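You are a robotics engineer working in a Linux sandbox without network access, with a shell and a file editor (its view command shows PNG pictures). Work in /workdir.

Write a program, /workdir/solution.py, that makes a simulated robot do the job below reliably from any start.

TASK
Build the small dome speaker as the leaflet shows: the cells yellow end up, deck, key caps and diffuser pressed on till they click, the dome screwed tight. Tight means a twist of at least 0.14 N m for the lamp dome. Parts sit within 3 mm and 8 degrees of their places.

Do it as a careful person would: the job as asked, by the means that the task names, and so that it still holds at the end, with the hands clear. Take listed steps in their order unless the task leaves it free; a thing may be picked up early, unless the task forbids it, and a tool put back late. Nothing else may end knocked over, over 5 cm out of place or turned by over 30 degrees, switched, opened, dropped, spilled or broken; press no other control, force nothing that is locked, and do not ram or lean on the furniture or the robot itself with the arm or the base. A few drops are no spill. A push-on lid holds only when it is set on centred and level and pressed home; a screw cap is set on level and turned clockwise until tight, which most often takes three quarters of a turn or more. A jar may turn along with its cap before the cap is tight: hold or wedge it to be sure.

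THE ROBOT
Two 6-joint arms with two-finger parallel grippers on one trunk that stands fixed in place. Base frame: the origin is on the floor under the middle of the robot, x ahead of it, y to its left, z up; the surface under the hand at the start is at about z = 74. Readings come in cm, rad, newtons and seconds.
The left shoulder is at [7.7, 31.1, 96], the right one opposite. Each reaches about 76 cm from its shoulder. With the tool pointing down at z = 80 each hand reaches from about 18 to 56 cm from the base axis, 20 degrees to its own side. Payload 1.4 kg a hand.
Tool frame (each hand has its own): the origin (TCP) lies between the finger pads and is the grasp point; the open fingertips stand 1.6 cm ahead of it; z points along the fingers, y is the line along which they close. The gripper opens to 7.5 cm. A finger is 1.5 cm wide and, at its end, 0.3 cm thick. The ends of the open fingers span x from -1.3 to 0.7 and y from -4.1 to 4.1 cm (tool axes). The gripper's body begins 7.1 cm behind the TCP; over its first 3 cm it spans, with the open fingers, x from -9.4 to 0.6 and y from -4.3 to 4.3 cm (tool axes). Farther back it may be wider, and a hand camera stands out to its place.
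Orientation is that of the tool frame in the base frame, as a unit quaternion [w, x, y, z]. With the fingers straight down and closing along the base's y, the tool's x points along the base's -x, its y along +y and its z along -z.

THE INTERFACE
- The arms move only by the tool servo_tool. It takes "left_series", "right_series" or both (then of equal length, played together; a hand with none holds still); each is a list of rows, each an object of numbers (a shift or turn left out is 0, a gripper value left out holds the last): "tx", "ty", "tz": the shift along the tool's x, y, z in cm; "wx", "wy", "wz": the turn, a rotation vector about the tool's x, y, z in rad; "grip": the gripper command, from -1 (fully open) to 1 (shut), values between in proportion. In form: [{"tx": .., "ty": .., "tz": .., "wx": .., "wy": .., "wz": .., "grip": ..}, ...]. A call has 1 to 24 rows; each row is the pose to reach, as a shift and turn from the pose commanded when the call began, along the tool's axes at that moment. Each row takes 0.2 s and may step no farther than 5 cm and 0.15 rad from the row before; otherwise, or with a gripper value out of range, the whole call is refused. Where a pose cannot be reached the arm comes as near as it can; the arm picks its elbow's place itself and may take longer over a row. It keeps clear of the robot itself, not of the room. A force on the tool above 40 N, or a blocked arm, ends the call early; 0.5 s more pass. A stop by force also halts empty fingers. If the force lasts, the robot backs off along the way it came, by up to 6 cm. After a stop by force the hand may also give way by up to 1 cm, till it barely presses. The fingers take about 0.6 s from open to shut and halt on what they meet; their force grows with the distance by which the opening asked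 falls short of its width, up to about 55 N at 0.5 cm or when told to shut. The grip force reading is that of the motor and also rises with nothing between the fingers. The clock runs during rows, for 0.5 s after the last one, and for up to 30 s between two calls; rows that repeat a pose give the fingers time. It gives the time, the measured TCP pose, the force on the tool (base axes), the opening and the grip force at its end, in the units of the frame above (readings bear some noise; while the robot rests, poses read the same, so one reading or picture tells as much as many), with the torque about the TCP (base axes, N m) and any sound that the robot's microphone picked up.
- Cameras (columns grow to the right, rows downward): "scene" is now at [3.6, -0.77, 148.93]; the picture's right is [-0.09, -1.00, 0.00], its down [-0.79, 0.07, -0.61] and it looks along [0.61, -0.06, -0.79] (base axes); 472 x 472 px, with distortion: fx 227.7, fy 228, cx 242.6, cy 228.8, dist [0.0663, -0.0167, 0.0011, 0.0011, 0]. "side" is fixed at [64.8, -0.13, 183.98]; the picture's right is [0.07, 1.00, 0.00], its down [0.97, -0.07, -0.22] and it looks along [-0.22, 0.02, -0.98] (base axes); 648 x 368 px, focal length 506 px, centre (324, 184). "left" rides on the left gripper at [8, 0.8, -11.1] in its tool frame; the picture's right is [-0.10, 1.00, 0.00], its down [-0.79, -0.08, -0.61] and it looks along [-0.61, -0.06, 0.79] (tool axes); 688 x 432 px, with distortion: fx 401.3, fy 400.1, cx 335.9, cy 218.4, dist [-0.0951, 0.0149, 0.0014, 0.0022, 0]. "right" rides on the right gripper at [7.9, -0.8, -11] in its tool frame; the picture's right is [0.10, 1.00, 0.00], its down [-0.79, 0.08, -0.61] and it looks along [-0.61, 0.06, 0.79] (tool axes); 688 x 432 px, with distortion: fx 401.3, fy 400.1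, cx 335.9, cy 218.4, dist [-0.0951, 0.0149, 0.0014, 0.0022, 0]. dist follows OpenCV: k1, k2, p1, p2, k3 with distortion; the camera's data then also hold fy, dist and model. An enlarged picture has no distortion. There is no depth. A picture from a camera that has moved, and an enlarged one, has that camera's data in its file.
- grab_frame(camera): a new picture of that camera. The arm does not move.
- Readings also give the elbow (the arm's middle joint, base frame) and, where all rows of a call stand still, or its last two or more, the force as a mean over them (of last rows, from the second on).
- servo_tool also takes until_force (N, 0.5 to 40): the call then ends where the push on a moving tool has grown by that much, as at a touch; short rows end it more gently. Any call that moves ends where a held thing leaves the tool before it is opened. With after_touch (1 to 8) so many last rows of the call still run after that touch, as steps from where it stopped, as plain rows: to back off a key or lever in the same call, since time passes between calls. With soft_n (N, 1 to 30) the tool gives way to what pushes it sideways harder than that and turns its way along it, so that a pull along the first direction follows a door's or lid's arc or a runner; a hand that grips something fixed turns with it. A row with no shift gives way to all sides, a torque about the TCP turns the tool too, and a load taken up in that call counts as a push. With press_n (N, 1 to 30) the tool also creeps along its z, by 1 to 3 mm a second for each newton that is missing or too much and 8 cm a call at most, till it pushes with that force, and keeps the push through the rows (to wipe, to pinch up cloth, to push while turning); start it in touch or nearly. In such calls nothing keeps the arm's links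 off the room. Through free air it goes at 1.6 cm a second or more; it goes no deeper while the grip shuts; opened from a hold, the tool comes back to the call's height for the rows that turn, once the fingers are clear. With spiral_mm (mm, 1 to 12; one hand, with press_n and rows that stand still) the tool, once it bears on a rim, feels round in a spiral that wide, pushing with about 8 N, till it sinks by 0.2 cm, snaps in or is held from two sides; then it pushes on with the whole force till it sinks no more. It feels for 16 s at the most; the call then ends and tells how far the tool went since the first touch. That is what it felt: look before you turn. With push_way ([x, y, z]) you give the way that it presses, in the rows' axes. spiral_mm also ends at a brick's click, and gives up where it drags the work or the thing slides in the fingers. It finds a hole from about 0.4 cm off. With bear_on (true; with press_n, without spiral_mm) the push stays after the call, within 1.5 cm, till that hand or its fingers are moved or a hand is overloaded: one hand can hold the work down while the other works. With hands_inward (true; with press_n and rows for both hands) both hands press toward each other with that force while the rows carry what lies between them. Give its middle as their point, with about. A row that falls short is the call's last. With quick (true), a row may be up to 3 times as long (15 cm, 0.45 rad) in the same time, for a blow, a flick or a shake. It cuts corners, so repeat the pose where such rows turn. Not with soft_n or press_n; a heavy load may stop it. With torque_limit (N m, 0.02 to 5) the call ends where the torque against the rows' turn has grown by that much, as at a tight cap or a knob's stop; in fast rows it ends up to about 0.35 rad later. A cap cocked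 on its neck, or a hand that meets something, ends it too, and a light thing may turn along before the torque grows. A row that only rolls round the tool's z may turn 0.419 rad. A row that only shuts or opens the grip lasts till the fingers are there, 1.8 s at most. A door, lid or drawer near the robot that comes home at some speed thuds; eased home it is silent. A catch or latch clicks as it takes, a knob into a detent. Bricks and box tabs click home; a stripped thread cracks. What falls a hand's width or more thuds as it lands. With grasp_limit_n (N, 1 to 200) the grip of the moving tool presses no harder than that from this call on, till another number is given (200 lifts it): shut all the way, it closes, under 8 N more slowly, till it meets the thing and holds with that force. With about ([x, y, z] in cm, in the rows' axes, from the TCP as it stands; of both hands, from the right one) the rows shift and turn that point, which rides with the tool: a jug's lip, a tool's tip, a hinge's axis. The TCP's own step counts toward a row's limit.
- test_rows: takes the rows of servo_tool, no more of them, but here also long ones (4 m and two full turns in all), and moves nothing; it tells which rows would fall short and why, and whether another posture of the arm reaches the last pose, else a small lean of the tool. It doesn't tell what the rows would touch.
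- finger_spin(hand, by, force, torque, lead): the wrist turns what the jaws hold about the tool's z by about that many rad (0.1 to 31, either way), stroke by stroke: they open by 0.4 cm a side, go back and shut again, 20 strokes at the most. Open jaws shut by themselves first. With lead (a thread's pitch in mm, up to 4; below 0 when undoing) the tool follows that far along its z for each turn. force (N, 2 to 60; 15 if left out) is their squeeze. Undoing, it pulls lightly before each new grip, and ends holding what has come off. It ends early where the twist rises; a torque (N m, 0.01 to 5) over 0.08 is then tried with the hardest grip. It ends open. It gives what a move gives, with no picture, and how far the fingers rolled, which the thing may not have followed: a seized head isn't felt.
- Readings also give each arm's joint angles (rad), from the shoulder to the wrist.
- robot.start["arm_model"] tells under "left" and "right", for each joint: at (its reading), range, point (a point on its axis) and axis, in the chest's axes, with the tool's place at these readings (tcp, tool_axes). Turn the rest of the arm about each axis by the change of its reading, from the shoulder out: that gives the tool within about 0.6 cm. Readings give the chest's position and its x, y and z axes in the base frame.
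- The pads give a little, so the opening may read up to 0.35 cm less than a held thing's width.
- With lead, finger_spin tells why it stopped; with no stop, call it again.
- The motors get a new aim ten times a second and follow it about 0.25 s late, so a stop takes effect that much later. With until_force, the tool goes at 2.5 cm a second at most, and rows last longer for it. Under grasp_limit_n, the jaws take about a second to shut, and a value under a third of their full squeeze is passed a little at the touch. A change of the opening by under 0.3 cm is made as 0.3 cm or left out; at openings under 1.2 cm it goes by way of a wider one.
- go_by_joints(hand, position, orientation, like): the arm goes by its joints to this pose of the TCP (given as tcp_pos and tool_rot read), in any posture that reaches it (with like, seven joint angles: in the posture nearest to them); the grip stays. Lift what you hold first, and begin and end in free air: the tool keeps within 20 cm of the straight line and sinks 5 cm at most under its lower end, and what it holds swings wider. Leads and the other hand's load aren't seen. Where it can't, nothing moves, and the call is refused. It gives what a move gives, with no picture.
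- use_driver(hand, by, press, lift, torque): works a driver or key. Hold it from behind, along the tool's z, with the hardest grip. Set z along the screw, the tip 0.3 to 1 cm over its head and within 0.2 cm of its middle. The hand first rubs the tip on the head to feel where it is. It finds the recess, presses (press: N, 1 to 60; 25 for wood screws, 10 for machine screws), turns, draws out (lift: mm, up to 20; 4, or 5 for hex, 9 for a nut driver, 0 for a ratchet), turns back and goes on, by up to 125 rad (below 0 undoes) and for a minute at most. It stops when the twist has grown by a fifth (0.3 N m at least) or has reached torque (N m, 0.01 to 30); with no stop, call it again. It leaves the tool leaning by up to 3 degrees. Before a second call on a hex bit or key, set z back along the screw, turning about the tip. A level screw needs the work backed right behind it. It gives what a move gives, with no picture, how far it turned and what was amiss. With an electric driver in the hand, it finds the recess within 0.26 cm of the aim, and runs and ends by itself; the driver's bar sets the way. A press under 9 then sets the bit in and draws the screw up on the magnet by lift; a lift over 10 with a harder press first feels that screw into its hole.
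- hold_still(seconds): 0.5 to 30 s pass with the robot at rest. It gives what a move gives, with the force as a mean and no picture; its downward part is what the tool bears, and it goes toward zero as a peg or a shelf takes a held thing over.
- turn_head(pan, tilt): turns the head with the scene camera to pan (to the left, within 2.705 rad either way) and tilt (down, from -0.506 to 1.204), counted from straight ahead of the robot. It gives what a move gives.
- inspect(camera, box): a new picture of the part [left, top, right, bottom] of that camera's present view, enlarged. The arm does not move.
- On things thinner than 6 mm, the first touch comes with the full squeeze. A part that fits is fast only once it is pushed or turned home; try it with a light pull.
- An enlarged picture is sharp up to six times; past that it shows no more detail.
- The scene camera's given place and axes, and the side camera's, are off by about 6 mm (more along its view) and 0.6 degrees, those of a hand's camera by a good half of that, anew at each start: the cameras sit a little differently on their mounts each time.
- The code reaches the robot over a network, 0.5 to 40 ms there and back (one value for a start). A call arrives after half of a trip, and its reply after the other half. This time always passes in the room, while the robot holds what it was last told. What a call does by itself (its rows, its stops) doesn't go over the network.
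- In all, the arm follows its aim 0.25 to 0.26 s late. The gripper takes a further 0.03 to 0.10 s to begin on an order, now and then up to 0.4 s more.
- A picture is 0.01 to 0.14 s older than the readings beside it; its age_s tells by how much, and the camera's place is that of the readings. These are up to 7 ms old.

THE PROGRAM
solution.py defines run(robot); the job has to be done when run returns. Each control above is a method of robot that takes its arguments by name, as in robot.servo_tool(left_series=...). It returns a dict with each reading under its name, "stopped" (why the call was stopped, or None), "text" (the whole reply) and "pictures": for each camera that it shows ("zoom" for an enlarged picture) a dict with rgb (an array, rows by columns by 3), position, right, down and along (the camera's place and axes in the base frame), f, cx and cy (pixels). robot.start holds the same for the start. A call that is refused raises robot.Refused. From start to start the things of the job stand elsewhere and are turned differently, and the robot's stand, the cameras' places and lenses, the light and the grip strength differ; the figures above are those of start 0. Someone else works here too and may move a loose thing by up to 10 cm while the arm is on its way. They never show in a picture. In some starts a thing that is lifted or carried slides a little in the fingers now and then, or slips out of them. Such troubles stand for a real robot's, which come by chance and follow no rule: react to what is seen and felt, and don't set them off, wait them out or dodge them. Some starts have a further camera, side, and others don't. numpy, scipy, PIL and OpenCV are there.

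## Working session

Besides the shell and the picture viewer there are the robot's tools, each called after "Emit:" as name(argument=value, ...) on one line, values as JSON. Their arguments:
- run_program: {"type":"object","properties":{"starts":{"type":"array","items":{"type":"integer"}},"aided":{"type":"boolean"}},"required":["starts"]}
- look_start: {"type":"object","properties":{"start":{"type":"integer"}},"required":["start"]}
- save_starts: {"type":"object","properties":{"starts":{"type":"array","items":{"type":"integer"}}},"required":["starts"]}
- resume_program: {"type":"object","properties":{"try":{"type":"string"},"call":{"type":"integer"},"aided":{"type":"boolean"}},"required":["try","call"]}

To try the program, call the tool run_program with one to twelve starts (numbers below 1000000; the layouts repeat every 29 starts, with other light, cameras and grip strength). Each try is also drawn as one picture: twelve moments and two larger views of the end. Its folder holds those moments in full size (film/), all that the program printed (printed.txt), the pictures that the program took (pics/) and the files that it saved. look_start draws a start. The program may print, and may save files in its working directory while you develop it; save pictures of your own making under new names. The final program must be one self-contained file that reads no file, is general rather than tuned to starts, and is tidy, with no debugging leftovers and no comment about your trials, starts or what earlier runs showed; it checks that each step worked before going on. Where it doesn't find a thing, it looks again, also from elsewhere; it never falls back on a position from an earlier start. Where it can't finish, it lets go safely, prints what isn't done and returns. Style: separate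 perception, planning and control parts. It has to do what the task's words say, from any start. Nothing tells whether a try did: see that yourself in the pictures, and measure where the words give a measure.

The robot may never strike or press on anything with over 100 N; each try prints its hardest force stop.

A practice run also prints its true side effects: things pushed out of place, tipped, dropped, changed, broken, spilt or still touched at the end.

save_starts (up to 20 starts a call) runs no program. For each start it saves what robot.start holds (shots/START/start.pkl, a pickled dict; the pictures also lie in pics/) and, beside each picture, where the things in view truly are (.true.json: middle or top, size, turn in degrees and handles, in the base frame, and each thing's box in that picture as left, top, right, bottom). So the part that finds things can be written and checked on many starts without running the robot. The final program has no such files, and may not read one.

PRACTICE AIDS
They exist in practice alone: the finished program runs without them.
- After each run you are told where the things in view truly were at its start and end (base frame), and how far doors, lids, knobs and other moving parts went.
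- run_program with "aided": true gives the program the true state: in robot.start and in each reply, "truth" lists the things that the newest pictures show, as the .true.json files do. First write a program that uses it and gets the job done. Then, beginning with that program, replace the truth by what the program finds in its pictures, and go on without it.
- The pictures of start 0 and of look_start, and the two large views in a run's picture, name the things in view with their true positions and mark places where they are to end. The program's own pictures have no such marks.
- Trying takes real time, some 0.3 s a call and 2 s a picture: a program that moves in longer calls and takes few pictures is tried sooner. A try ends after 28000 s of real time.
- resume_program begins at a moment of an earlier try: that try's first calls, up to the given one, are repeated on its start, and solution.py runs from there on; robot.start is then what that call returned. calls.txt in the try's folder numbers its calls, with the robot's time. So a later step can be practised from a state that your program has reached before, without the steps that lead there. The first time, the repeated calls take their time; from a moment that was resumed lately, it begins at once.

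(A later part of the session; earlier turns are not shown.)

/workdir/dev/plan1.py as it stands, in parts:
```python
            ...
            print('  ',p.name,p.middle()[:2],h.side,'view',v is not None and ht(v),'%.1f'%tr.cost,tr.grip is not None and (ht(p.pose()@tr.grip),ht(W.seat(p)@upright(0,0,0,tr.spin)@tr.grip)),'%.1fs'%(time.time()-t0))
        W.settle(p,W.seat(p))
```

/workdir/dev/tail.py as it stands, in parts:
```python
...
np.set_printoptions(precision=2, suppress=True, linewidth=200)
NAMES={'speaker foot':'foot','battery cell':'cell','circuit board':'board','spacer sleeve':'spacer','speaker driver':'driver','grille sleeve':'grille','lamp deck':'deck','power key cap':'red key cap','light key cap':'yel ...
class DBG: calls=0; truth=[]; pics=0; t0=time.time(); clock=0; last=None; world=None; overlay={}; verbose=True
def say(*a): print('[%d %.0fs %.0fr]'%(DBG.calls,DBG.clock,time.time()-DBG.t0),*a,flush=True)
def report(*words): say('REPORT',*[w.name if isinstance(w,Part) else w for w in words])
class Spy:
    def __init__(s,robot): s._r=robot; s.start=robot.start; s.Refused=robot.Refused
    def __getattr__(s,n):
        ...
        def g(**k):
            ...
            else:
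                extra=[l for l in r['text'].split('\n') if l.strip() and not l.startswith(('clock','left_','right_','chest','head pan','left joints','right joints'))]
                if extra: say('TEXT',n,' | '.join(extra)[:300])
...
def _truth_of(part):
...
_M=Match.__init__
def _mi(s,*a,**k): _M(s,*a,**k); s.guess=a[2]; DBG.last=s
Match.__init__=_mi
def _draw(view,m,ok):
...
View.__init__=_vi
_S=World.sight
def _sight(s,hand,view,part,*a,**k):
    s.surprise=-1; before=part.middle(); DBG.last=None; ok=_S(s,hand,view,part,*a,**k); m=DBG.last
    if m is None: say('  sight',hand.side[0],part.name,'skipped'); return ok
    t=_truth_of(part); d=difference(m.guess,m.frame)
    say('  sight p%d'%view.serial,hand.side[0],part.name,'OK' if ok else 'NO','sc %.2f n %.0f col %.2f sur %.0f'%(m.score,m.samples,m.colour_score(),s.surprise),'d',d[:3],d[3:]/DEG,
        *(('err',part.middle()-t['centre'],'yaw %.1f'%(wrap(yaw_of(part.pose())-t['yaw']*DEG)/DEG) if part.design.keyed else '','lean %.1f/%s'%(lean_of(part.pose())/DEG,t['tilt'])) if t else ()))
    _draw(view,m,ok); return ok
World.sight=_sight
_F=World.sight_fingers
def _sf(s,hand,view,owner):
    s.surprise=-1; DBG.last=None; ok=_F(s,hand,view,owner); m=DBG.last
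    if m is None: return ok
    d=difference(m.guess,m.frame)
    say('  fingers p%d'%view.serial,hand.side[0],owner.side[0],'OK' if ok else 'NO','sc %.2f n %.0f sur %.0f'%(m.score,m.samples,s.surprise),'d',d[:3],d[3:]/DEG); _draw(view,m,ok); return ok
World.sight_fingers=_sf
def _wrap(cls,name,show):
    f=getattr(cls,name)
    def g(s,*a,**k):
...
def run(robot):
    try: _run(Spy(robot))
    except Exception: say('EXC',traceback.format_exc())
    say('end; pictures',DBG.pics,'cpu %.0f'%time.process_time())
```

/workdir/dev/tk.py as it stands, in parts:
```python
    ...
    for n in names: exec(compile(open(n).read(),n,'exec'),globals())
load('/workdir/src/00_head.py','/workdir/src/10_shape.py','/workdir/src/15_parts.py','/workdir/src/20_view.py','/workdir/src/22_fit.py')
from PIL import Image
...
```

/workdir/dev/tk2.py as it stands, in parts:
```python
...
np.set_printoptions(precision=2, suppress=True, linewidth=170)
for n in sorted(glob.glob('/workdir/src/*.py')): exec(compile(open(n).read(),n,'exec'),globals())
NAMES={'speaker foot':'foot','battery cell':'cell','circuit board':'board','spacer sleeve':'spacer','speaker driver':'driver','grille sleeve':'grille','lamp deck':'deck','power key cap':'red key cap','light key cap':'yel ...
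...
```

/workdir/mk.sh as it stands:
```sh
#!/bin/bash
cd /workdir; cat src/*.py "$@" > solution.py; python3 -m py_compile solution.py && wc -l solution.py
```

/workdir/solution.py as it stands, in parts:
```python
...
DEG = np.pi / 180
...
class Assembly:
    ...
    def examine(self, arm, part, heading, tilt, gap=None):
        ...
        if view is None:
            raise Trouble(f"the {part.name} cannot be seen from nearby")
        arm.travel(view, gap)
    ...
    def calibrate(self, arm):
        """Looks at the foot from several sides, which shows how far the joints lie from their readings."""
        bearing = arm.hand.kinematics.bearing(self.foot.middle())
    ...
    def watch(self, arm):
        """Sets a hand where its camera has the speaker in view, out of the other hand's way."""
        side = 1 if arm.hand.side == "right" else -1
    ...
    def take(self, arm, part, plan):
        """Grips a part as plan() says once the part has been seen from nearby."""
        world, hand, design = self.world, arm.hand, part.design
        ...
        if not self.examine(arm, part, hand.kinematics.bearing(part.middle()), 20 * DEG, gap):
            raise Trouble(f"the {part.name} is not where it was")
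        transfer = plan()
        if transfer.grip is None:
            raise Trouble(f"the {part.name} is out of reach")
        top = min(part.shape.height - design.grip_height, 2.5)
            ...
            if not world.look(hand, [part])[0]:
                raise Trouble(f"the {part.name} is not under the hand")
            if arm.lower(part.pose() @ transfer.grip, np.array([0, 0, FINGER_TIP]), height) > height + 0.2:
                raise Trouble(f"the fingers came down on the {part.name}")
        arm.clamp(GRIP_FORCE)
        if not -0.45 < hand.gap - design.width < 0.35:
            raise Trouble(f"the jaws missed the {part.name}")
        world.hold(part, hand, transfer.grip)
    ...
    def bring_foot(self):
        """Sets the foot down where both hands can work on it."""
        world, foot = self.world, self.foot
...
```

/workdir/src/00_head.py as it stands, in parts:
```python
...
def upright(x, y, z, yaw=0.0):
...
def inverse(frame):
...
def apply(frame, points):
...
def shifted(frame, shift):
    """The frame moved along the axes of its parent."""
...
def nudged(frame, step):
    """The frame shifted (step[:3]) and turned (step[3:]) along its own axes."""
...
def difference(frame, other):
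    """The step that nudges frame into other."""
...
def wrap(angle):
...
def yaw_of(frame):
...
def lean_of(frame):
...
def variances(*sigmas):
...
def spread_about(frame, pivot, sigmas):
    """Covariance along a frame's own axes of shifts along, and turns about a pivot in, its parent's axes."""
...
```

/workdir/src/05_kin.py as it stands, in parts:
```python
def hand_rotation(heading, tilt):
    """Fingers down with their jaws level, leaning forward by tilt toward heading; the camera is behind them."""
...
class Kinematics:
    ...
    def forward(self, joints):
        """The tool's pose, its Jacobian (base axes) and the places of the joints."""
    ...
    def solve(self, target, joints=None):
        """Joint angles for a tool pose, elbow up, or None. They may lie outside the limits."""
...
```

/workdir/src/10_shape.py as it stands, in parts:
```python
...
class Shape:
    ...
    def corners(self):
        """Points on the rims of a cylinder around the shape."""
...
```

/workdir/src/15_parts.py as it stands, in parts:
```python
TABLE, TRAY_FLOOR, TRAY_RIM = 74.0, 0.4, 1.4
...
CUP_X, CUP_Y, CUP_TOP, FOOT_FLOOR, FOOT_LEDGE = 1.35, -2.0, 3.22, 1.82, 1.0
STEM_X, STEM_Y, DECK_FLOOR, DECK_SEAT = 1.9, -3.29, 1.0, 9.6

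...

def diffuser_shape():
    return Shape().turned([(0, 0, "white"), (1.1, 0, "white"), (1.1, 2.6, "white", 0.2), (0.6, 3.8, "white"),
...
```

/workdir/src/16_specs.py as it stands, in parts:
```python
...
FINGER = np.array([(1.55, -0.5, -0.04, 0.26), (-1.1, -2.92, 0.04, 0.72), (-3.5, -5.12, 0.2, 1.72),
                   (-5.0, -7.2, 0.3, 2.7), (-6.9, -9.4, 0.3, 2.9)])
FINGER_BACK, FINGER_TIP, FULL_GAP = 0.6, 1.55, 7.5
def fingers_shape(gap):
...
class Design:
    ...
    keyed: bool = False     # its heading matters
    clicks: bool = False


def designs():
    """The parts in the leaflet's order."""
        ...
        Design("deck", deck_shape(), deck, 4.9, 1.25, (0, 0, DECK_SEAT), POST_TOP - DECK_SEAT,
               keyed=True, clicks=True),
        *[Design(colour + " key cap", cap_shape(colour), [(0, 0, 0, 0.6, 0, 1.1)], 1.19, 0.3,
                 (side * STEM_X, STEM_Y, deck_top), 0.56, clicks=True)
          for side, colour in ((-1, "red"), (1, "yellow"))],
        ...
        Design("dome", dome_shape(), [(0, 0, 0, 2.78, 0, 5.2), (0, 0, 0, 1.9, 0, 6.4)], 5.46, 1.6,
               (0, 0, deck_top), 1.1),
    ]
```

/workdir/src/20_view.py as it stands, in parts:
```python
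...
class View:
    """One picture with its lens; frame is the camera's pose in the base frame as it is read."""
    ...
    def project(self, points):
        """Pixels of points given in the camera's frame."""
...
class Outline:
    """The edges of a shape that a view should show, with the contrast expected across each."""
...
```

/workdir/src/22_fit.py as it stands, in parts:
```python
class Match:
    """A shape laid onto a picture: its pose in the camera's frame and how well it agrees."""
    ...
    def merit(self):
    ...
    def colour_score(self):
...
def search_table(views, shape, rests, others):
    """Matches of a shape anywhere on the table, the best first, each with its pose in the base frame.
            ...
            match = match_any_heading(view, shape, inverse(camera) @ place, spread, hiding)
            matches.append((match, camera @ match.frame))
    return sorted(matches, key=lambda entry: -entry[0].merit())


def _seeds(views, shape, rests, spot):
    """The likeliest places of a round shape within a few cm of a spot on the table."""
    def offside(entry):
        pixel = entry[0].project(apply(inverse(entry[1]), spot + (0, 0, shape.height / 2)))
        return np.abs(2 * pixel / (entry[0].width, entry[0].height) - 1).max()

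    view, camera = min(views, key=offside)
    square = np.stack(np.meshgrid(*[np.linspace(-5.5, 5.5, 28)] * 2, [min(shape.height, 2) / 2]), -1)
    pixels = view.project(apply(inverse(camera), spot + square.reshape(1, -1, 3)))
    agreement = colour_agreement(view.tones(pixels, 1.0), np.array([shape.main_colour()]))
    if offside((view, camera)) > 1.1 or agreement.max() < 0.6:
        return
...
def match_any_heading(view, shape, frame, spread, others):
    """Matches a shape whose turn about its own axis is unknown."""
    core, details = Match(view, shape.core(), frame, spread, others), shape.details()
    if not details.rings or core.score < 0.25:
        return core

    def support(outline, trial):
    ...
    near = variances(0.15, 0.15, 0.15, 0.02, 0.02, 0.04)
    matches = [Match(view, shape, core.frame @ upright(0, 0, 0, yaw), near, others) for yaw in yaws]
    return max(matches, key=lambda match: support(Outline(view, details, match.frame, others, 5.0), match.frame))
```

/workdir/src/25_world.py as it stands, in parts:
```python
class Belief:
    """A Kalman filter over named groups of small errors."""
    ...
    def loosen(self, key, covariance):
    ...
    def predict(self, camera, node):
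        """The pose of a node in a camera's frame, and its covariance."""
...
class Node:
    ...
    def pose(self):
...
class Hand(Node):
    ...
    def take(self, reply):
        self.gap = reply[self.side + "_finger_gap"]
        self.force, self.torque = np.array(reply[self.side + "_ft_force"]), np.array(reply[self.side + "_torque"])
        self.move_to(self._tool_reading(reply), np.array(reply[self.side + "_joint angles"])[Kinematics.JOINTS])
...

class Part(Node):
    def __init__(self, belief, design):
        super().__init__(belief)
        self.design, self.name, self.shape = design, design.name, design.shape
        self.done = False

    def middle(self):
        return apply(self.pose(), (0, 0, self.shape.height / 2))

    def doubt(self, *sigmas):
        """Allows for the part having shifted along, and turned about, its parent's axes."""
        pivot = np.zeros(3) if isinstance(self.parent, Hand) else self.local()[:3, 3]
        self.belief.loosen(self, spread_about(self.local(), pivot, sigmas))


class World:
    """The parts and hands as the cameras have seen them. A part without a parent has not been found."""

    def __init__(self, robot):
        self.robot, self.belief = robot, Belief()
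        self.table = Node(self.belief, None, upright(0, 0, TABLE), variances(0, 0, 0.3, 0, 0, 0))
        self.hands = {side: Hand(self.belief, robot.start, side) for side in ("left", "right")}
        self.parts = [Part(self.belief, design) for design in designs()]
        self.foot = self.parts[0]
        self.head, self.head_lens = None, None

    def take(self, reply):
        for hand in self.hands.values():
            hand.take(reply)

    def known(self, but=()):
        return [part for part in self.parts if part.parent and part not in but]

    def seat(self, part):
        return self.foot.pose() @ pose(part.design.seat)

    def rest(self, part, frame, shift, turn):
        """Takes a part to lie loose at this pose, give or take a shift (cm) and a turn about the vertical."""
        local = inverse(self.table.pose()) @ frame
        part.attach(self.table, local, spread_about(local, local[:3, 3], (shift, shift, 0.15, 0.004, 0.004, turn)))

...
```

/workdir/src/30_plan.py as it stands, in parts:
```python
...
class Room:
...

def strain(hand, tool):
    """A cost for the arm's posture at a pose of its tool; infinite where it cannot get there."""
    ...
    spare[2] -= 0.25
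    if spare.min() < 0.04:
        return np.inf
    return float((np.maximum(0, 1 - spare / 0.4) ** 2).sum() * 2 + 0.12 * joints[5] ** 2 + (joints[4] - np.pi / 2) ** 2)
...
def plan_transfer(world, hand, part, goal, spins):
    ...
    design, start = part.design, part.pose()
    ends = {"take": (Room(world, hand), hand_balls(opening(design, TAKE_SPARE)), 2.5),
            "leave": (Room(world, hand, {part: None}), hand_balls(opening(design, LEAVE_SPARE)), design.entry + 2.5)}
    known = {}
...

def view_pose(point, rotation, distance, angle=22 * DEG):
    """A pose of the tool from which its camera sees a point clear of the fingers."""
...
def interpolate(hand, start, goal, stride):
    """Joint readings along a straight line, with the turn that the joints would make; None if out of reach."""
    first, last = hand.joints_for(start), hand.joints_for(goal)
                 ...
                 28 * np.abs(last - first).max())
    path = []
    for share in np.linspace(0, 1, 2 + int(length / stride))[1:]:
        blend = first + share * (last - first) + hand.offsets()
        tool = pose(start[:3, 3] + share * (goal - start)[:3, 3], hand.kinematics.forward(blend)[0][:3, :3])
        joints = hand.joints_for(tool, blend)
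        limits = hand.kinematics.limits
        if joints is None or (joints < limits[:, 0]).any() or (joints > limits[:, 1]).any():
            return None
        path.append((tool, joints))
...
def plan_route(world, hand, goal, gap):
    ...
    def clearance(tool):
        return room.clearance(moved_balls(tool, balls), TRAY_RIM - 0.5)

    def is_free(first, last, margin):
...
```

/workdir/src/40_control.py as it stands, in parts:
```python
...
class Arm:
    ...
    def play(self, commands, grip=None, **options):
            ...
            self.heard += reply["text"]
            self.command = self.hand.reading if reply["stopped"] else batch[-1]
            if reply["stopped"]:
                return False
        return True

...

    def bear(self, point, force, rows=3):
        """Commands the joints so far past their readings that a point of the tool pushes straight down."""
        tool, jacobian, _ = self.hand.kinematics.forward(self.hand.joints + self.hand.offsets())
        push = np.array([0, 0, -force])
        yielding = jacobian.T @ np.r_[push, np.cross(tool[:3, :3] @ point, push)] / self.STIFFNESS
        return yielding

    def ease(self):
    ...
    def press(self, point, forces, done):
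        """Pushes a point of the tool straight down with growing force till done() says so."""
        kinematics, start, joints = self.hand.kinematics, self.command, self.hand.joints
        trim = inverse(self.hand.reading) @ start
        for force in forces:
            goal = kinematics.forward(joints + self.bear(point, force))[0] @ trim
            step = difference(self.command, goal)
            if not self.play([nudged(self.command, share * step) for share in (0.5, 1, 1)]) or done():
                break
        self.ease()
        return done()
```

View /tmp/a.png

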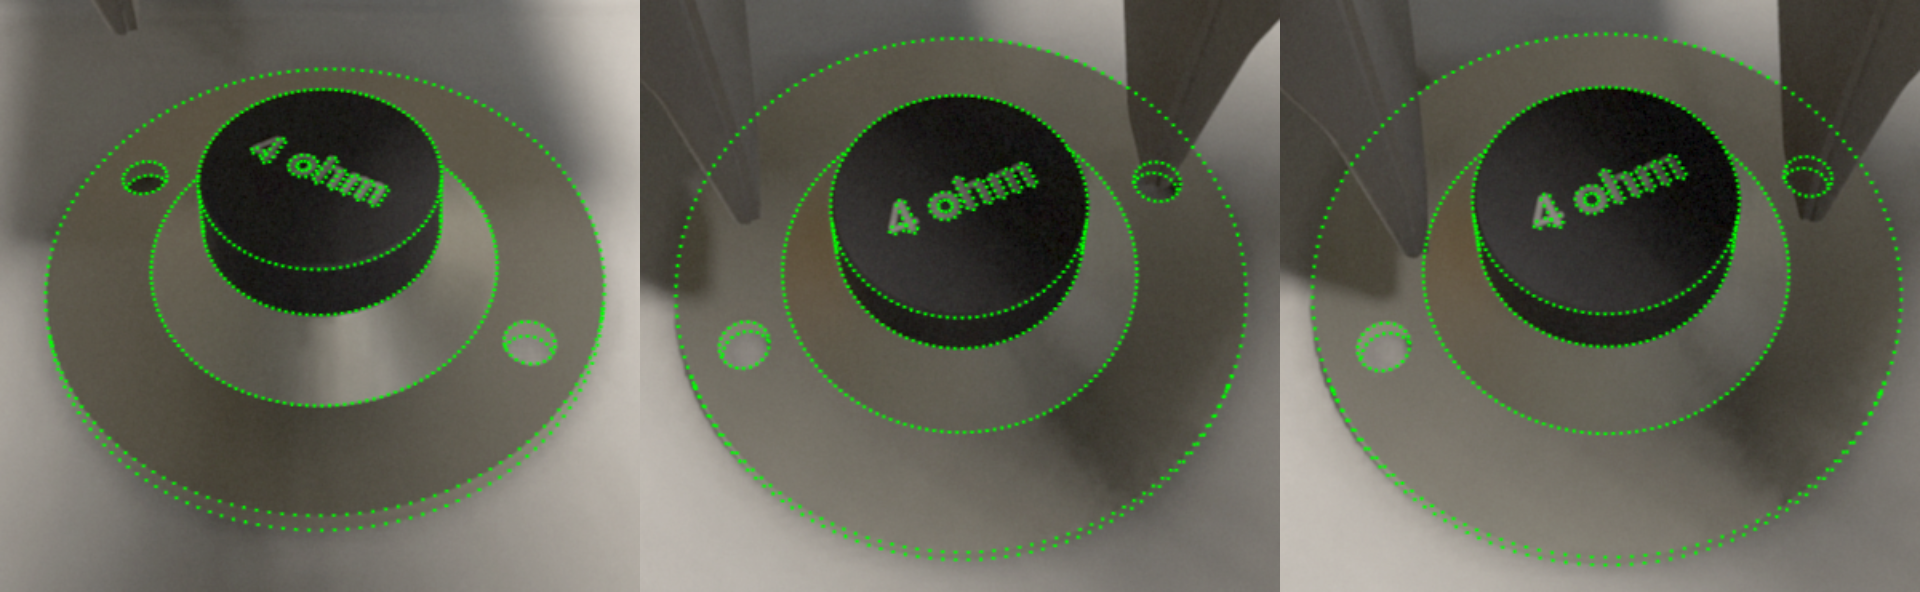

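```bash
cd /workdir; python3 - <<'EOF'
def sub(p,*pairs):
    p='/workdir/src/'+p; s=open(p).read()
    for a,b in pairs:
        assert s.count(a)==1,(p,a,s.count(a))
        s=s.replace(a,b)
    open(p,'w').write(s)
sub('22_fit.py',
('''    """Matches a shape whose turn about its own axis is unknown."""
    core, details = Match(view, shape.core(), frame, spread, others), shape.details()
    if not details.rings or core.score < 0.25:
        return core
''','''    """Matches a shape whose turn about its own axis may be far from that of frame."""
    plain, details = Match(view, shape, frame, spread, others), shape.details()
    if not details.rings:
        return plain
    core = Match(view, shape.core(), frame, spread, others)
    if core.score < 0.25:
        return plain
'''),
("near, others) for yaw in yaws]\n","near, others) for yaw in yaws] + [plain]\n"),
('''            matches.append((match, camera @ match.frame))
''','''            match.score *= min(1.0, match.samples / (1 + 0.7 * Outline(view, shape, match.frame).weights.sum()))
            matches.append((match, camera @ match.frame))
'''))
s=open('/workdir/src/25_world.py').read()
i=s.index('class Part(Node)')
s=s[:i]+'''class Part(Node):
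    """One part. Its parent is the table, a hand or the foot; without one it has not been found."""

    def __init__(self, belief, design):
        super().__init__(belief)
        self.design, self.name, self.shape = design, design.name, design.shape
        self.done = False
        self.false_leads = []       # places where it was taken to be and was not

    def middle(self):
        return apply(self.pose(), (0, 0, self.shape.height / 2))

    def doubt(self, *sigmas):
        """Allows for the part having shifted along, and turned about, its parent's axes."""
        pivot = np.array([0, 0, 1.0]) if isinstance(self.parent, Hand) else self.local()[:3, 3]
        self.belief.loosen(self, spread_about(self.local(), pivot, sigmas))

    def unsettle(self):
        """Allows for the part having slid in the fingers, on the table or off its seat."""
        if isinstance(self.parent, Hand):
            self.doubt(0.4, 0.05, 0.4, 0.05, 0.15, 0.05)
        elif not isinstance(self.parent, Part):
            self.doubt(0.8, 0.8, 0.1, 0, 0, 0.15)
        elif self.done:
            self.parent.unsettle()
        else:
            self.doubt(0.3, 0.3, 0.8, 0.1, 0.1, 0.1)


class World:
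    """The parts and hands as the cameras have seen them."""

    def __init__(self, robot):
        self.robot, self.belief = robot, Belief()
        self.table = Node(self.belief, None, upright(0, 0, TABLE), variances(0, 0, 0.3, 0, 0, 0))
        self.hands = {side: Hand(self.belief, robot.start, side) for side in ("left", "right")}
        self.parts = [Part(self.belief, design) for design in designs()]
        self.foot = self.parts[0]
        self.head, self.head_lens = None, None

    def take(self, reply):
        for hand in self.hands.values():
            hand.take(reply)

    def known(self, but=()):
        return [part for part in self.parts if part.parent and part not in but]

    def held_by(self, hand):
        return next((part for part in self.parts if part.parent is hand), None)

    def seat(self, part):
        return self.foot.pose() @ pose(part.design.seat)

    def rest(self, part, frame, shift, turn):
        """Takes a part to lie loose at this pose, give or take a shift (cm) and a turn about the vertical."""
        local = inverse(self.table.pose()) @ frame
        part.attach(self.table, local, spread_about(local, local[:3, 3], (shift, shift, 0.15, 0.004, 0.004, turn)))

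    def hold(self, part, hand, grip):
        """Takes a part to be clamped by a hand, whose jaws have centred it."""
        local = inverse(hand.pose()) @ part.pose()
        local[1, 3] -= apply(local, apply(grip, (0, 0, 1)))[1]
        part.attach(hand, local, spread_about(local, np.array([0, 0, 1.0]), (0.08, 0.03, 0.08, 0.02, 0.03, 0.03)))

    def settle(self, part, place):
        """Takes a part to have been let go on its seat."""
        local = upright(*part.design.seat, yaw_of(inverse(self.foot.pose()) @ place))
        part.attach(self.foot, local, variances(0.05, 0.05, 0.3, 0.015, 0.015, 0.02))
        self.foot.doubt(0.1, 0.1, 0, 0, 0, 0.02)

    # ---- searching the table

    def head_views(self):
        """Enlarged pictures of the head camera that cover the table, each with the camera."""
        if self.head is None:
            self.robot.turn_head(pan=-0.1, tilt=1.0)
            self.head_lens = View(self.robot.grab_frame(camera="scene")["pictures"]["scene"])
            self.head = Node(self.belief, None, self.head_lens.frame, variances(0.5, 0.5, 0.7, 0.01, 0.01, 0.01))
        views = []
        for x, y in ((48, 36), (48, 9), (48, -18), (48, -46), (28, 24), (28, -4), (28, -32)):
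            spot = apply(inverse(self.head_lens.frame), (x, y, TABLE + 2))
            pixel, half = self.head_lens.project(spot), self.head_lens.focal[0] * 20 / spot[2]
            views.append((self._enlarged("scene", pixel - half, pixel + half), self.head))
        return views

    def is_still_there(self, part, views):
        view, camera = most_central([(view, camera.pose(), camera) for view, camera in views], part.middle())[::2]
        return bool(self.sight(camera, view, part))

    def find(self, part, views):
        """Searches the table for a part in some (view, camera) pairs; tells whether it was found."""
        part.parent = None
        others = [(other.shape, other.pose()) for other in self.known()]
        matches = search_table([(view, camera.pose()) for view, camera in views], part.shape,
                               [upright(0, 0, TRAY_FLOOR / 2)], others)

        def promise(entry):
            refuted = sum(np.hypot(*(entry[1][:2, 3] - lead[:2])) < 2.5 for lead in part.false_leads)
            return entry[0].merit() * 0.7 ** refuted * (entry[1][0, 3] < 69)

        best = max(matches, key=promise, default=None)
        if best is None or promise(best) < 0.22:
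            return False
        match, place = best
        self.rest(part, upright(*place[:2, 3], TABLE + TRAY_FLOOR / 2, yaw_of(place)), 2.0, 0.2)
        self._accept(dict(views)[match.view], part, match)
        return True

    # ---- looking at what is known

    def _enlarged(self, camera, low, high):
        box = [round(float(value), 1) for value in (*low, *high)]
        return View(self.robot.inspect(camera=camera, box=box)["pictures"]["zoom"])

    def picture(self, hand, points, margin):
        """A picture of a hand's camera, enlarged to hold these points with a margin (cm) around them."""
        seen = apply(inverse(hand.camera.pose()), points)
        pixels, scale = hand.lens.project(seen), hand.lens.focal[0] / max(np.median(seen[:, 2]), 8)
        size = np.array([hand.lens.width, hand.lens.height], float)
        low, high = np.clip(pixels.min(0) - margin * scale, 0, size), np.clip(pixels.max(0) + margin * scale, 0, size)
        half = size / 2 * min(1.0, max(((high - low) / size).max(), scale / 70, 1 / 6))
        middle = np.clip((low + high) / 2, half, size - half)
        view = self._enlarged(hand.side, middle - half, middle + half)
        hand.move_to(view.frame @ inverse(hand.camera.frame), hand.joints)
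        return view

    def picture_of(self, hand, parts):
        doubt = max(np.trace(self.belief.predict(hand.camera, part)[1][:3, :3]) for part in parts) ** 0.5
        points = np.concatenate([apply(part.pose(), part.shape.corners()) for part in parts])
        return self.picture(hand, points, 0.6 + 2 * doubt)

    def sight(self, camera, view, part, matcher=Match):
        """Looks for a part where a picture should show it, then around there, and learns from it.

        Tells whether it was seen; None means that it is hidden in this picture.
        """
        scenery, trusted = self._scenery(camera, part), self.belief.covariance.copy()
        for least_score, least_merit, least_samples in ((0.3, 0.18, 10), (0.4, 0.28, 25)):
            frame, spread = self.belief.predict(camera, part)
            match = matcher(view, part.shape, frame, 2 * spread + variances(0.08, 0.08, 0.08, 0.012, 0.012, 0.02), scenery)
            if match.samples < least_samples:
                break
            if match.score > least_score and match.merit() > least_merit:
                turn = yaw_of(inverse(frame) @ match.frame)
                if matcher is not Match and abs(turn) > 0.1:
                    self.rest(part, part.pose() @ upright(0, 0, 0, turn), 1.0, 0.2)
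                if self._accept(camera, part, match):
                    return True
            part.unsettle()
        hidden = np.array_equal(trusted, self.belief.covariance)
        self.belief.covariance = trusted
        return None if hidden else False

    def look(self, hand, part, matcher=Match):
        return self.sight(hand.camera, self.picture_of(hand, [part]), part, matcher)

    def look_at_fingers(self, hand):
        """Learns where the camera sits on the hand."""
        tips = [(x, y * (hand.gap / 2 + 1), z) for z, x, _, _ in FINGER[:2] for y in (-1, 1)]
        return self.sight_fingers(hand.camera, self.picture(hand, apply(hand.pose(), tips), 1.5), hand)

    def sight_fingers(self, camera, view, hand):
        frame, spread = self.belief.predict(camera, hand.fingers)
        others = [(part.shape, inverse(camera.pose()) @ part.pose()) for part in self.known()
                  if np.linalg.norm(part.middle() - hand.pose()[:3, 3]) < 14]
        match = Match(view, fingers_shape(hand.gap), frame, 2 * spread + variances(*[0.03] * 3, *[0.002] * 3), others)
        return match.score > 0.3 and self._accept(camera, hand.fingers, match)

    def _scenery(self, camera, part):
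        """What else may show in a picture of a part, in the camera's frame."""
        back, here = inverse(camera.pose()), part.middle()
        bodies = [(fingers_shape(hand.gap), back @ hand.pose()) for hand in self.hands.values()
                  if np.linalg.norm(hand.pose()[:3, 3] - here) < 16 or hand is camera.parent]
        return bodies + [(other.shape, back @ other.pose()) for other in self.known(but=[part])
                         if np.linalg.norm(other.middle() - here) < 9 + other.shape.radius + part.shape.radius]

    def _accept(self, camera, node, match):
        """Learns from a match, unless it goes against what is known."""
        ray, size = inverse(match.frame)[:3, 3], match.shape.radius
        noise = variances(0.012, 0.012, 0.012, *[0.002 + 0.012 / size] * 3)
        noise[:3, :3] += np.outer(ray, ray) * (0.002 + 0.008 / size) ** 2
        information = 0.3 * match.information
        information = np.linalg.solve(np.eye(6) + information @ noise, information)
        frame, spread = self.belief.predict(camera, node)
        miss = difference(frame, match.frame)
        surprise = miss @ np.linalg.solve(np.eye(6) + information @ spread, information) @ miss
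        match.surprise = surprise
        if surprise < 35:
            self.belief.update(camera, node, match.frame, information)
        return surprise < 35
'''
open('/workdir/src/25_world.py','w').write(s)
sub('22_fit.py',
('''    def offside(entry):
        pixel = entry[0].project(apply(inverse(entry[1]), spot + (0, 0, shape.height / 2)))
        return np.abs(2 * pixel / (entry[0].width, entry[0].height) - 1).max()

    view, camera = min(views, key=offside)
''','''    view, camera = most_central(views, spot + (0, 0, shape.height / 2))
'''),
("if offside((view, camera)) > 1.1 or","if offside(view, camera, spot) > 1.1 or"),
('''def _seeds(''','''def offside(view, camera, point):
    """How far from the middle of a picture a point shows; 1 at its border."""
    return np.abs(2 * view.project(apply(inverse(camera), point)) / (view.width, view.height) - 1).max()


def most_central(views, point):
    return min(views, key=lambda entry: offside(*entry[:2], point))


def _seeds('''))
sub('30_plan.py',
('''    if spare.min() < 0.04:
''','''    if spare.min() < 0.04 or is_folded(hand, tool):
'''),
('''def strain(hand, tool):''','''def is_folded(hand, tool):
    """Whether the hand's camera would come close to its own shoulder."""
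    return np.hypot(*(apply(tool, (8.6, 0, -12.2))[:2] - hand.kinematics.base)) < 10.0


def strain(hand, tool):'''),
("hand_balls(opening(design, TAKE_SPARE)), 2.5),","hand_balls(opening(design, TAKE_SPARE)), 4.0),"),
("design.entry + 2.5)}","design.entry + 3.5)}"),
('''"""Joint readings along a straight line, with the turn that the joints would make; None if out of reach."""''',
 '''"""Tool poses and joint readings on an arc about the arm's base; None if out of reach."""'''),
('''    path = []
    for share in np.linspace(0, 1, 2 + int(length / stride))[1:]:
        blend = first + share * (last - first) + hand.offsets()
        tool = pose(start[:3, 3] + share * (goal - start)[:3, 3], hand.kinematics.forward(blend)[0][:3, :3])
        joints = hand.joints_for(tool, blend)
        limits = hand.kinematics.limits
        if joints is None or (joints < limits[:, 0]).any() or (joints > limits[:, 1]).any():
''','''    path, base, limits = [], hand.kinematics.base, hand.kinematics.limits
    ends = np.array([(np.hypot(*(end[:2, 3] - base)), hand.kinematics.bearing(end[:3, 3]), end[2, 3])
                     for end in (start, goal)])
    for share in np.linspace(0, 1, 2 + int(length / stride))[1:]:
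        blend = first + share * (last - first) + hand.offsets()
        radius, bearing, z = ends[0] + share * (ends[1] - ends[0])
        tool = pose((base[0] + radius * np.cos(bearing), base[1] + radius * np.sin(bearing), z),
                    hand.kinematics.forward(blend)[0][:3, :3])
        joints = hand.joints_for(tool, blend)
        if joints is None or (joints < limits[:, 0]).any() or (joints > limits[:, 1]).any():
'''),
('''        return room.clearance(moved_balls(tool, balls), TRAY_RIM - 0.5)
''','''        return room.clearance(moved_balls(tool, balls), TRAY_RIM - 0.5)
'''))
sub('40_control.py',
('''            self.command = self.hand.reading if reply["stopped"] else batch[-1]
            if reply["stopped"]:
                return False
''','''            cut_short = reply["stopped"] or "out of reach" in reply["text"]
            self.command = self.hand.reading if cut_short else batch[-1]
            if cut_short:
                return False
'''),
('''    def bear(self, point, force, rows=3):
        """Commands the joints so far past their readings that a point of the tool pushes straight down."""
        tool, jacobian, _ = self.hand.kinematics.forward(self.hand.joints + self.hand.offsets())
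        push = np.array([0, 0, -force])
        yielding = jacobian.T @ np.r_[push, np.cross(tool[:3, :3] @ point, push)] / self.STIFFNESS
        return yielding
''','''    def _bearing(self, joints, point, force):
        """The command that makes a point of the tool push straight down while the joints stay as they are."""
        tool, jacobian, _ = self.hand.kinematics.forward(joints + self.hand.offsets())
        push = np.array([0, 0, -force])
        yielding = jacobian.T @ np.r_[push, np.cross(tool[:3, :3] @ point, push)] / self.STIFFNESS
        return self.hand.kinematics.forward(joints + yielding)[0]
'''),
('''        kinematics, start, joints = self.hand.kinematics, self.command, self.hand.joints
        trim = inverse(self.hand.reading) @ start
        for force in forces:
            goal = kinematics.forward(joints + self.bear(point, force))[0] @ trim
            step = difference(self.command, goal)
            if not self.play([nudged(self.command, share * step) for share in (0.5, 1, 1)]) or done():
                break
        self.ease()
        return done()
''','''        joints, trim = self.hand.joints, inverse(self.hand.reading) @ self.command
        for force in forces:
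            if done():
                break
            step = difference(self.command, self._bearing(joints, point, force) @ trim)
            if not self.play([nudged(self.command, share * step) for share in (0.5, 1, 1)]):
                break
        self.ease()
        return done()

    def bear_along(self, tools, point, force, **options):
        """Goes through some poses while a point of the tool pushes down."""
        joints = [self.hand.joints_for(tool, self.hand.joints) for tool in tools]
        return self.play([self._bearing(each, point, force) for each in joints], **options)
'''))
EOF
cat > src/50_build.py <<'EOF'


# ======================================================================
# The assembly
# ======================================================================

PARKING = {"left": pose((25, 45, 98), hand_rotation(0.6, 0)), "right": pose((24, -48, 98), hand_rotation(-0.7, 0))}
SITE, SITE_YAW = np.array([32.0, 0.0]), -80 * DEG     # where both hands reach the speaker well
SEARCH_ORDER = ("board", "foot", "grille", "driver", "deck", "dome", "cell", "spacer", "red key cap",
                "yellow key cap", "diffuser")
GRIP_FORCE = 200
FINGERTIP = np.array([0, 0, FINGER_TIP])
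ATTEMPTS = 6


class Assembly:
    def __init__(self, robot):
        self.world = World(robot)
        self.arms = {side: Arm(self.world, side) for side in PARKING}
        self.foot = self.world.foot

    def other(self, arm):
        return next(each for each in self.arms.values() if each is not arm)

    def nearest_arm(self, part):
        return min(self.arms.values(), key=lambda arm: np.hypot(*(part.middle()[:2] - arm.hand.kinematics.base)))

    # ---- finding things

    def survey(self):
        """Checks with the head camera where the loose parts are."""
        world = self.world
        for side, arm in self.arms.items():
            arm.travel(PARKING[side])
        views = world.head_views()
        loose = sorted((part for part in world.parts if not part.done), key=lambda part: SEARCH_ORDER.index(part.name))
        for part in loose:
            if part.parent and not world.is_still_there(part, views):
                part.parent = None
        for part in loose:
            if not part.parent:
                world.find(part, views)

    def examine(self, arm, part, turn=0.0, tilt=20 * DEG, gap=None):
        """Looks at a loose part from nearby."""
        view = plan_view(self.world, arm.hand, part, arm.hand.kinematics.bearing(part.middle()) + turn, tilt)
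        if view is None:
            raise Trouble(f"the {part.name} cannot be seen from nearby")
        arm.travel(view, gap)
        if not self.world.look(arm.hand, part, match_any_heading):
            part.false_leads.append(part.middle())
            part.parent = None
            raise Trouble(f"the {part.name} is not where it was")

    def calibrate(self, arm):
        """Looks at the foot from several sides, which shows how far the joints lie from their readings."""
        for turn, tilt in ((0, 35), (35, 20), (-35, 20)):
            self.examine(arm, self.foot, turn * DEG, tilt * DEG)

    def watch(self, arm):
        """Sets a hand where its camera has the speaker in view, out of the other hand's way."""
        side = 1 if arm.hand.side == "right" else -1
        middle = apply(self.foot.pose(), (0, 0, 8))
        for heading, distance in product((65, 75, 55, 85), (40, 36, 44)):
            tool = view_pose(middle, hand_rotation(side * heading * DEG, 40 * DEG), distance, 20 * DEG)
            if strain(arm.hand, tool) < 3:
                if np.linalg.norm(difference(arm.hand.pose(), tool)[:3]) > 3:
                    arm.travel(tool, FULL_GAP)
                return

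    # ---- taking and setting down

    def take(self, arm, part, plan):
        """Grips a part as plan() says once the part has been seen from nearby."""
        world, hand, design = self.world, arm.hand, part.design
        self.examine(arm, part, gap=opening(design, TAKE_SPARE))
        transfer = plan()
        if transfer.grip is None:
            raise Trouble(f"the {part.name} is out of reach")
        top = min(part.shape.height - design.grip_height, 2.5)
        arm.travel(shifted(part.pose() @ transfer.grip, (0, 0, top + 1.3)))
        for height in (top + 0.1, 0):
            if not world.look(hand, part):
                raise Trouble(f"the {part.name} is not under the hand")
            if arm.lower(part.pose() @ transfer.grip, FINGERTIP, height) > height + 0.2:
                raise Trouble(f"the fingers came down on the {part.name}")
        arm.clamp(GRIP_FORCE)
        if not self.grips(hand, part):
            raise Trouble(f"the jaws missed the {part.name}")
        world.hold(part, hand, transfer.grip)
        arm.rise(2.0)
        self.check_hold(hand, part)
        world.look(hand, part)
        return transfer

    @staticmethod
    def grips(hand, part):
        return max(part.design.width - 0.45, 0.15) < hand.gap < part.design.width + 0.35

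    def check_hold(self, hand, part):
        if not self.grips(hand, part):
            part.parent = None
            raise Trouble(f"the {part.name} slipped out of the fingers")

    def let_go(self, arm, part):
        arm.ease()
        arm.set_gap(opening(part.design, LEAVE_SPARE))

    def set_down(self, arm, part, place):
        """Sets the part in a hand down on the table."""
        world, hand = self.world, arm.hand
        arm.travel(shifted(place @ inverse(part.local()), (0, 0, 2.2)))
        self.check_hold(hand, part)
        part.doubt(0.1, 0.02, 0.1, 0.01, 0.04, 0.01)
        world.look(hand, part)
        arm.lower(place @ inverse(part.local()), part.local()[:3, 3], -1.0)
        rest = upright(*part.pose()[:2, 3], place[2, 3], yaw_of(part.pose()))
        self.let_go(arm, part)
        world.rest(part, rest, 0.3, 0.05)
        arm.rise(min(part.shape.height - part.design.grip_height, 3) + 1.5)
        world.look(hand, part)

    def bring_foot(self):
        """Sets the foot down where both hands can work on it."""
        world, foot = self.world, self.foot
        arm = self.nearest_arm(foot)
        self.calibrate(arm)
        site = world.table.pose() @ upright(*SITE, 0, SITE_YAW)
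        spins = [(turn * DEG, (turn / 40) ** 2) for turn in range(-170, 181, 10)]
        transfer = self.take(arm, foot, lambda: plan_transfer(world, arm.hand, foot, site, spins))
        self.set_down(arm, foot, site @ upright(0, 0, 0, transfer.spin))
        self.watch(arm)
        self.calibrate(self.other(arm))

    # ---- fitting

    def guides(self):
        """The parts of the speaker that show where the next part has to go."""
        done = {each.name: each for each in self.world.parts if each.done}
        names = (("deck", "grille") if "deck" in done else ("grille", "driver", "foot") if "grille" in done
                 else ("foot", "board", "driver"))
        return [done[name] for name in names if name in done]

    def align(self, arm, part):
        """Looks at a part and the speaker with both hands' cameras; tells whether the part was seen."""
        world, guides = self.world, self.guides()
        hands = arm.hand, self.other(arm).hand
        views = [world.picture_of(hand, [part, guides[0]]) for hand in hands]
        if not any([world.sight(hand.camera, view, guide) for guide in guides for hand, view in zip(hands, views)]):
            raise Trouble("the speaker is not where it was")
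        world.sight_fingers(hands[1].camera, views[1], hands[0])
        return any([world.sight(hand.camera, view, part) for hand, view in zip(hands, views)])

    def fit(self, part):
        world, design = self.world, part.design
        arm = self.nearest_arm(part)
        hand = arm.hand
        self.watch(self.other(arm))
        spins = [(0.0, 0.0)] if design.keyed else [(turn * DEG, 0.0) for turn in range(0, 360, 10)]
        transfer = self.take(arm, part, lambda: plan_transfer(world, hand, part, world.seat(part), spins))
        planned = world.seat(part) @ upright(0, 0, 0, transfer.spin) @ transfer.grip

        def goal():
            seat = world.seat(part)
            if not design.keyed:
                seat = seat @ upright(0, 0, 0, yaw_of(inverse(seat) @ planned @ part.local()))
            return seat @ inverse(part.local())

        arm.travel(shifted(goal(), (0, 0, design.entry + 1.8)))
        self.check_hold(hand, part)
        part.doubt(0.1, 0.02, 0.1, 0.01, 0.04, 0.01)
        arm.heard = ""
        for attempt in range(4):
            for height in (0.5, -0.35):
                self.align(arm, part)
                left = arm.lower(goal(), part.local()[:3, 3], design.entry + height)
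                self.check_hold(hand, part)
            if left < design.entry - 0.2:
                left = arm.lower(goal(), part.local()[:3, 3], -0.6, gain=0.3)
                report("seated", part, left)
                if left < design.proud + 0.2:
                    break
            arm.ease()
            arm.rise(design.entry + 1.0 - left)
            part.doubt(0.1, 0.02, 0.1, 0.01, 0.04, 0.01)
            self.foot.doubt(0.1, 0.1, 0, 0, 0, 0.02)
        else:
            raise Trouble(f"the {part.name} does not go on")
        if design.clicks and not arm.press(part.local()[:3, 3], range(4, 31, 3), lambda: "snap" in arm.heard):
            raise Trouble(f"the {part.name} does not click")
        if part.name == "dome":
            self.screw(arm, part)
        place = part.pose()
        self.let_go(arm, part)
        world.settle(part, place)
        arm.rise(design.entry + 2.5)
        seen = self.align(arm, part)
        report("placed", part, seen, difference(pose(design.seat), part.local()))

    def screw(self, arm, part):
        pass

    # ---- the whole job

    def recover(self):
        """Frees the hands after a step has gone wrong, and looks again where things are."""
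        world = self.world
        for arm in self.arms.values():
            part = world.held_by(arm.hand)
            arm.ease()
            if part and self.grips(arm.hand, part):
                self.set_down(arm, part, plan_spot(world, arm.hand, part))
            elif part:
                part.parent = None
            if arm.hand.gripping:
                arm.set_gap(arm.hand.gap + 1.0)
        self.survey()

    def build(self):
        for arm in self.arms.values():
            self.world.look_at_fingers(arm.hand)
        self.survey()
        for part in self.world.parts:
            for attempt in range(ATTEMPTS):
                try:
                    if attempt:
                        self.recover()
                    if not part.parent:
                        raise Trouble(f"the {part.name} is nowhere to be seen")
                    self.bring_foot() if part is self.foot else self.fit(part)
                    part.done = True
                    break
                except Trouble as trouble:
                    report("TROUBLE", trouble)
            if not part.done:
                break


def report(*words):
    pass


def run(robot):
    Assembly(robot).build()
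EOF
python3 - <<'EOF'
def sub(p,*pairs):
    p='/workdir/'+p; s=open(p).read()
    for a,b in pairs:
        assert s.count(a)==1,(p,a,s.count(a))
        s=s.replace(a,b)
    open(p,'w').write(s)
sub('src/16_specs.py',
("    clicks: bool = False\n","    clicks: bool = False\n    proud: float = 0.0      # how far over its seat it rests before it is pressed or screwed home\n"),
("keyed=True, clicks=True),","keyed=True, clicks=True, proud=0.1),"),
("0.56, clicks=True)","0.65, clicks=True, proud=0.1)"),
("0.87,\n               clicks=True)","0.95,\n               clicks=True, proud=0.15)"),
("(0, 0, deck_top), 1.1),","(0, 0, deck_top), 1.1, proud=0.6),"))
sub('src/15_parts.py',("1.9, -3.29, 1.0, 9.6","1.9, -3.29, 1.0, 9.52"))
sub('src/25_world.py',('''        self.gap = reply[self.side + "_finger_gap"]
''','''        self.gap, self.gripping = reply[self.side + "_finger_gap"], reply[self.side + "_gripper_force"] > 5
'''))
sub('src/30_plan.py',('''def view_pose(''','''def free_spots(world, part):
    """Places on the bare table between the robot and the trays where a part has room."""
    spots = [world.table.pose() @ upright(x, side * y, 0) for x in (29, 26) for y in (14, 20, 26) for side in (-1, 1)]
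    return [spot for spot in spots if all(np.hypot(*(other.middle() - spot[:3, 3])[:2]) > other.shape.radius
                                          + part.shape.radius + 4 for other in world.known(but=[part]))]


def plan_spot(world, hand, part):
    """Where a hand can set down the part that it holds."""
    room, balls = Room(world, hand), hand_balls(opening(part.design, LEAVE_SPARE))
    places = [spot @ upright(0, 0, 0, yaw * DEG) for spot in free_spots(world, part) for yaw in range(0, 360, 30)]
    for place in sorted(places, key=lambda place: strain(hand, place @ inverse(part.local()))):
        if room.clearance(moved_balls(place @ inverse(part.local()), balls), 0.0) > 0.1:
            return place
    return None


def view_pose('''))
s=open('/workdir/dev/tail.py').read()
s=s.replace("def say(*a): print('[%d %.0fs %.0fr]'%(DBG.calls,DBG.clock,time.time()-DBG.t0),*a,flush=True)",
"def say(*a):\n    with open('log.txt','a') as f: print('[%d %.0fs]'%(DBG.calls,DBG.clock),*a,file=f)")
s=s.replace("def report(*words): say('REPORT',*[w.name if isinstance(w,Part) else w for w in words])",
"def report(*words):\n    say('REPORT',*[w.name if isinstance(w,Part) else w for w in words])\n    if words[0]=='TROUBLE': print(DBG.calls,words[1])")
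s=s.replace("'left joints','right joints'","'left joints','right joints','stops so far'")
i=s.index('_S=World.sight'); j=s.index('def _wrap')
s=s[:i]+'''_S=World.sight
def _side(camera): return camera.parent.side[0] if camera.parent else 'h'
def _sight(s,camera,view,part,*a,**k):
    guess=s.belief.predict(camera,part)[0]; DBG.all=[]; ok=_S(s,camera,view,part,*a,**k)
    ms=[m for m in DBG.all if hasattr(m,'surprise')] or DBG.all; m=ms[-1]
    if ok is None: return ok
    t=_truth_of(part); d=difference(guess,m.frame)
    say('  sight p%d'%view.serial,_side(camera),part.name,('OK' if len(DBG.all)==1 or a else 'OK2') if ok else 'NO','sc %.2f n %.0f col %.2f sur %s'%(m.score,m.samples,m.colour_score(),'/'.join('%.0f'%getattr(x,'surprise',-1) for x in ms)),'d',d[:3],(d[3:]/DEG).round(1),
        *(('err',part.middle()-t['centre'],'yaw %.1f'%(wrap(yaw_of(part.pose())-t['yaw']*DEG)/DEG) if part.design.keyed else '','lean %.1f/%s'%(lean_of(part.pose())/DEG,t['tilt'])) if t else ()))
    _draw(view,m,ok); return ok
World.sight=_sight
_F=World.sight_fingers
def _sf(s,camera,view,owner):
    ok=_F(s,camera,view,owner); m=DBG.last; d=difference(m.guess,m.frame)
    if m.samples: say('  fingers p%d'%view.serial,_side(camera),owner.side[0],'OK' if ok else 'NO','sc %.2f n %.0f sur %.0f'%(m.score,m.samples,getattr(m,'surprise',-1)),'d',d[:3],(d[3:]/DEG).round(1)); _draw(view,m,ok)
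    return ok
World.sight_fingers=_sf
'''+s[j:]
s=s.replace("s.guess=a[2]; DBG.last=s","s.guess=a[2]; DBG.last=s; DBG.all.append(s)").replace("overlay={};","overlay={}; all=[];")
s=s.replace("    except Exception: say('EXC',traceback.format_exc())","    except Exception: say('EXC',traceback.format_exc()); print('EXC',traceback.format_exc()[-300:])")
s=s.replace("'cpu %.0f'%time.process_time())","'cpu %.0f'%time.process_time(),'real %.0f'%(time.time()-DBG.t0))")
open('/workdir/dev/tail.py','w').write(s)
EOF
cat > dev/exp_dome.py <<'EOF'

def _build(self):
    for arm in self.arms.values(): self.world.look_at_fingers(arm.hand)
    self.survey()
    for part in self.world.parts:
        if part.name in ('foot','grille','deck','dome'):
            self.bring_foot() if part is self.foot else self.fit(part)
            part.done=True
Assembly.build=_build
def _screw(self,arm,part):
    hand=arm.hand; W=self.world; deck=[p for p in W.parts if p.name=='deck'][0]; obs=self.other(arm).hand
    total=0; done=False
    for stroke in range(5):
        axis=W.seat(part); point=part.local()[:3,3]; tool=hand.pose()
        def at(a): return axis@upright(0,0,0,a)@inverse(axis)@tool
        end=0
        while end>-4 and np.isfinite(strain(hand,at(end-0.1))) and abs(hand.joints_for(at(end-0.1))[5]-hand.joints_for(at(end))[5])<1: end-=0.1
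        say('stroke',stroke,'range',end/DEG)
        arm.bear_along([tool]*3,point,PRESS)
        a=0
        while a>end:
            stp=0.15 if abs(hand.torque[2])<0.1 else 0.03
            ok=arm.bear_along([at(a-stp/2),at(a-stp)],point,PRESS); a-=stp; total+=stp
            turned=yaw_of(hand.pose()@inverse(tool))
            say('turn %.0f a %.1f lag %.2f'%(total/DEG,a/DEG,wrap(turned-a)/DEG),'z %.3f'%(apply(inverse(axis)@hand.pose(),point)[2]),'F',hand.force,'T',hand.torque,'gap',hand.gap)
            DBG.hi=getattr(DBG,'hi',0)+(abs(hand.torque[2])>0.15)
            if DBG.hi and DBG.hi%4==1:
                DBG.hi+=1; W.foot.doubt(.1,.1,0,0,0,.05); W.look(obs,deck); say('  truth',[(t['name'],t['yaw'],t['centre']) for t in DBG.truth if t['name'] in('lamp deck','lamp dome')])
            if DBG.hi>20 or not ok: done=True; break
        if done: break
        arm.ease(); place=part.pose(); arm.set_gap(6.6); W.look(obs,deck); say('  truth',[(t['name'],t['yaw'],t['centre']) for t in DBG.truth if t['name'] in('lamp deck','lamp dome')])
        tool=hand.pose(); back=0
        while back<4 and np.isfinite(strain(hand,at(back+0.1))) and abs(hand.joints_for(at(back+0.1))[5]-hand.joints_for(at(back))[5])<1: back+=0.1
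        arm.bear_along([at(x) for x in np.arange(0.1,back+.01,0.1)],point,0); arm.move_toward(at(back))
        arm.clamp(GRIP_FORCE)
Assembly.screw=_screw
_run2=run
def run(robot):
    global PRESS
    PRESS=6 if robot.start['right_tcp_pos'][0]==31.0 else 14
    _run2(robot)
EOF
./mk.sh dev/tail.py dev/exp_dome.py; cd dev; sed -i 's/W.settle(p,W.seat(p))/W.settle(p,W.seat(p))/' plan1.py; OMP_NUM_THREADS=1 python3 plan1.py 1 | head -8
```

```text
1915 solution.py
1 left park True 0.1s
1 right park True 0.1s
foot [ 57.6  -11.    79.25] 130 right 1.2 ((-10, 20), (130, 20), -10) 2.8s
   cell [44.7 12.7] left view (-24, 20) 0.4 ((-20, 4), (40, 4)) 1.1s
   cell [44.7  7.2] left view (-30, 20) 0.2 ((-30, 0), (-50, 0)) 1.0s
   board [54.  13.2] left view (-19, 20) 1.2 ((-65, 8), (-90, 8)) 0.1s
   spacer [44.7 23.7] left view (-9, 20) 0.4 ((-10, 4), (-50, 4)) 1.0s
   spacer [44.7 18.2] left view (-17, 20) 0.4 ((-20, 4), (-50, 4)) 1.0s
```

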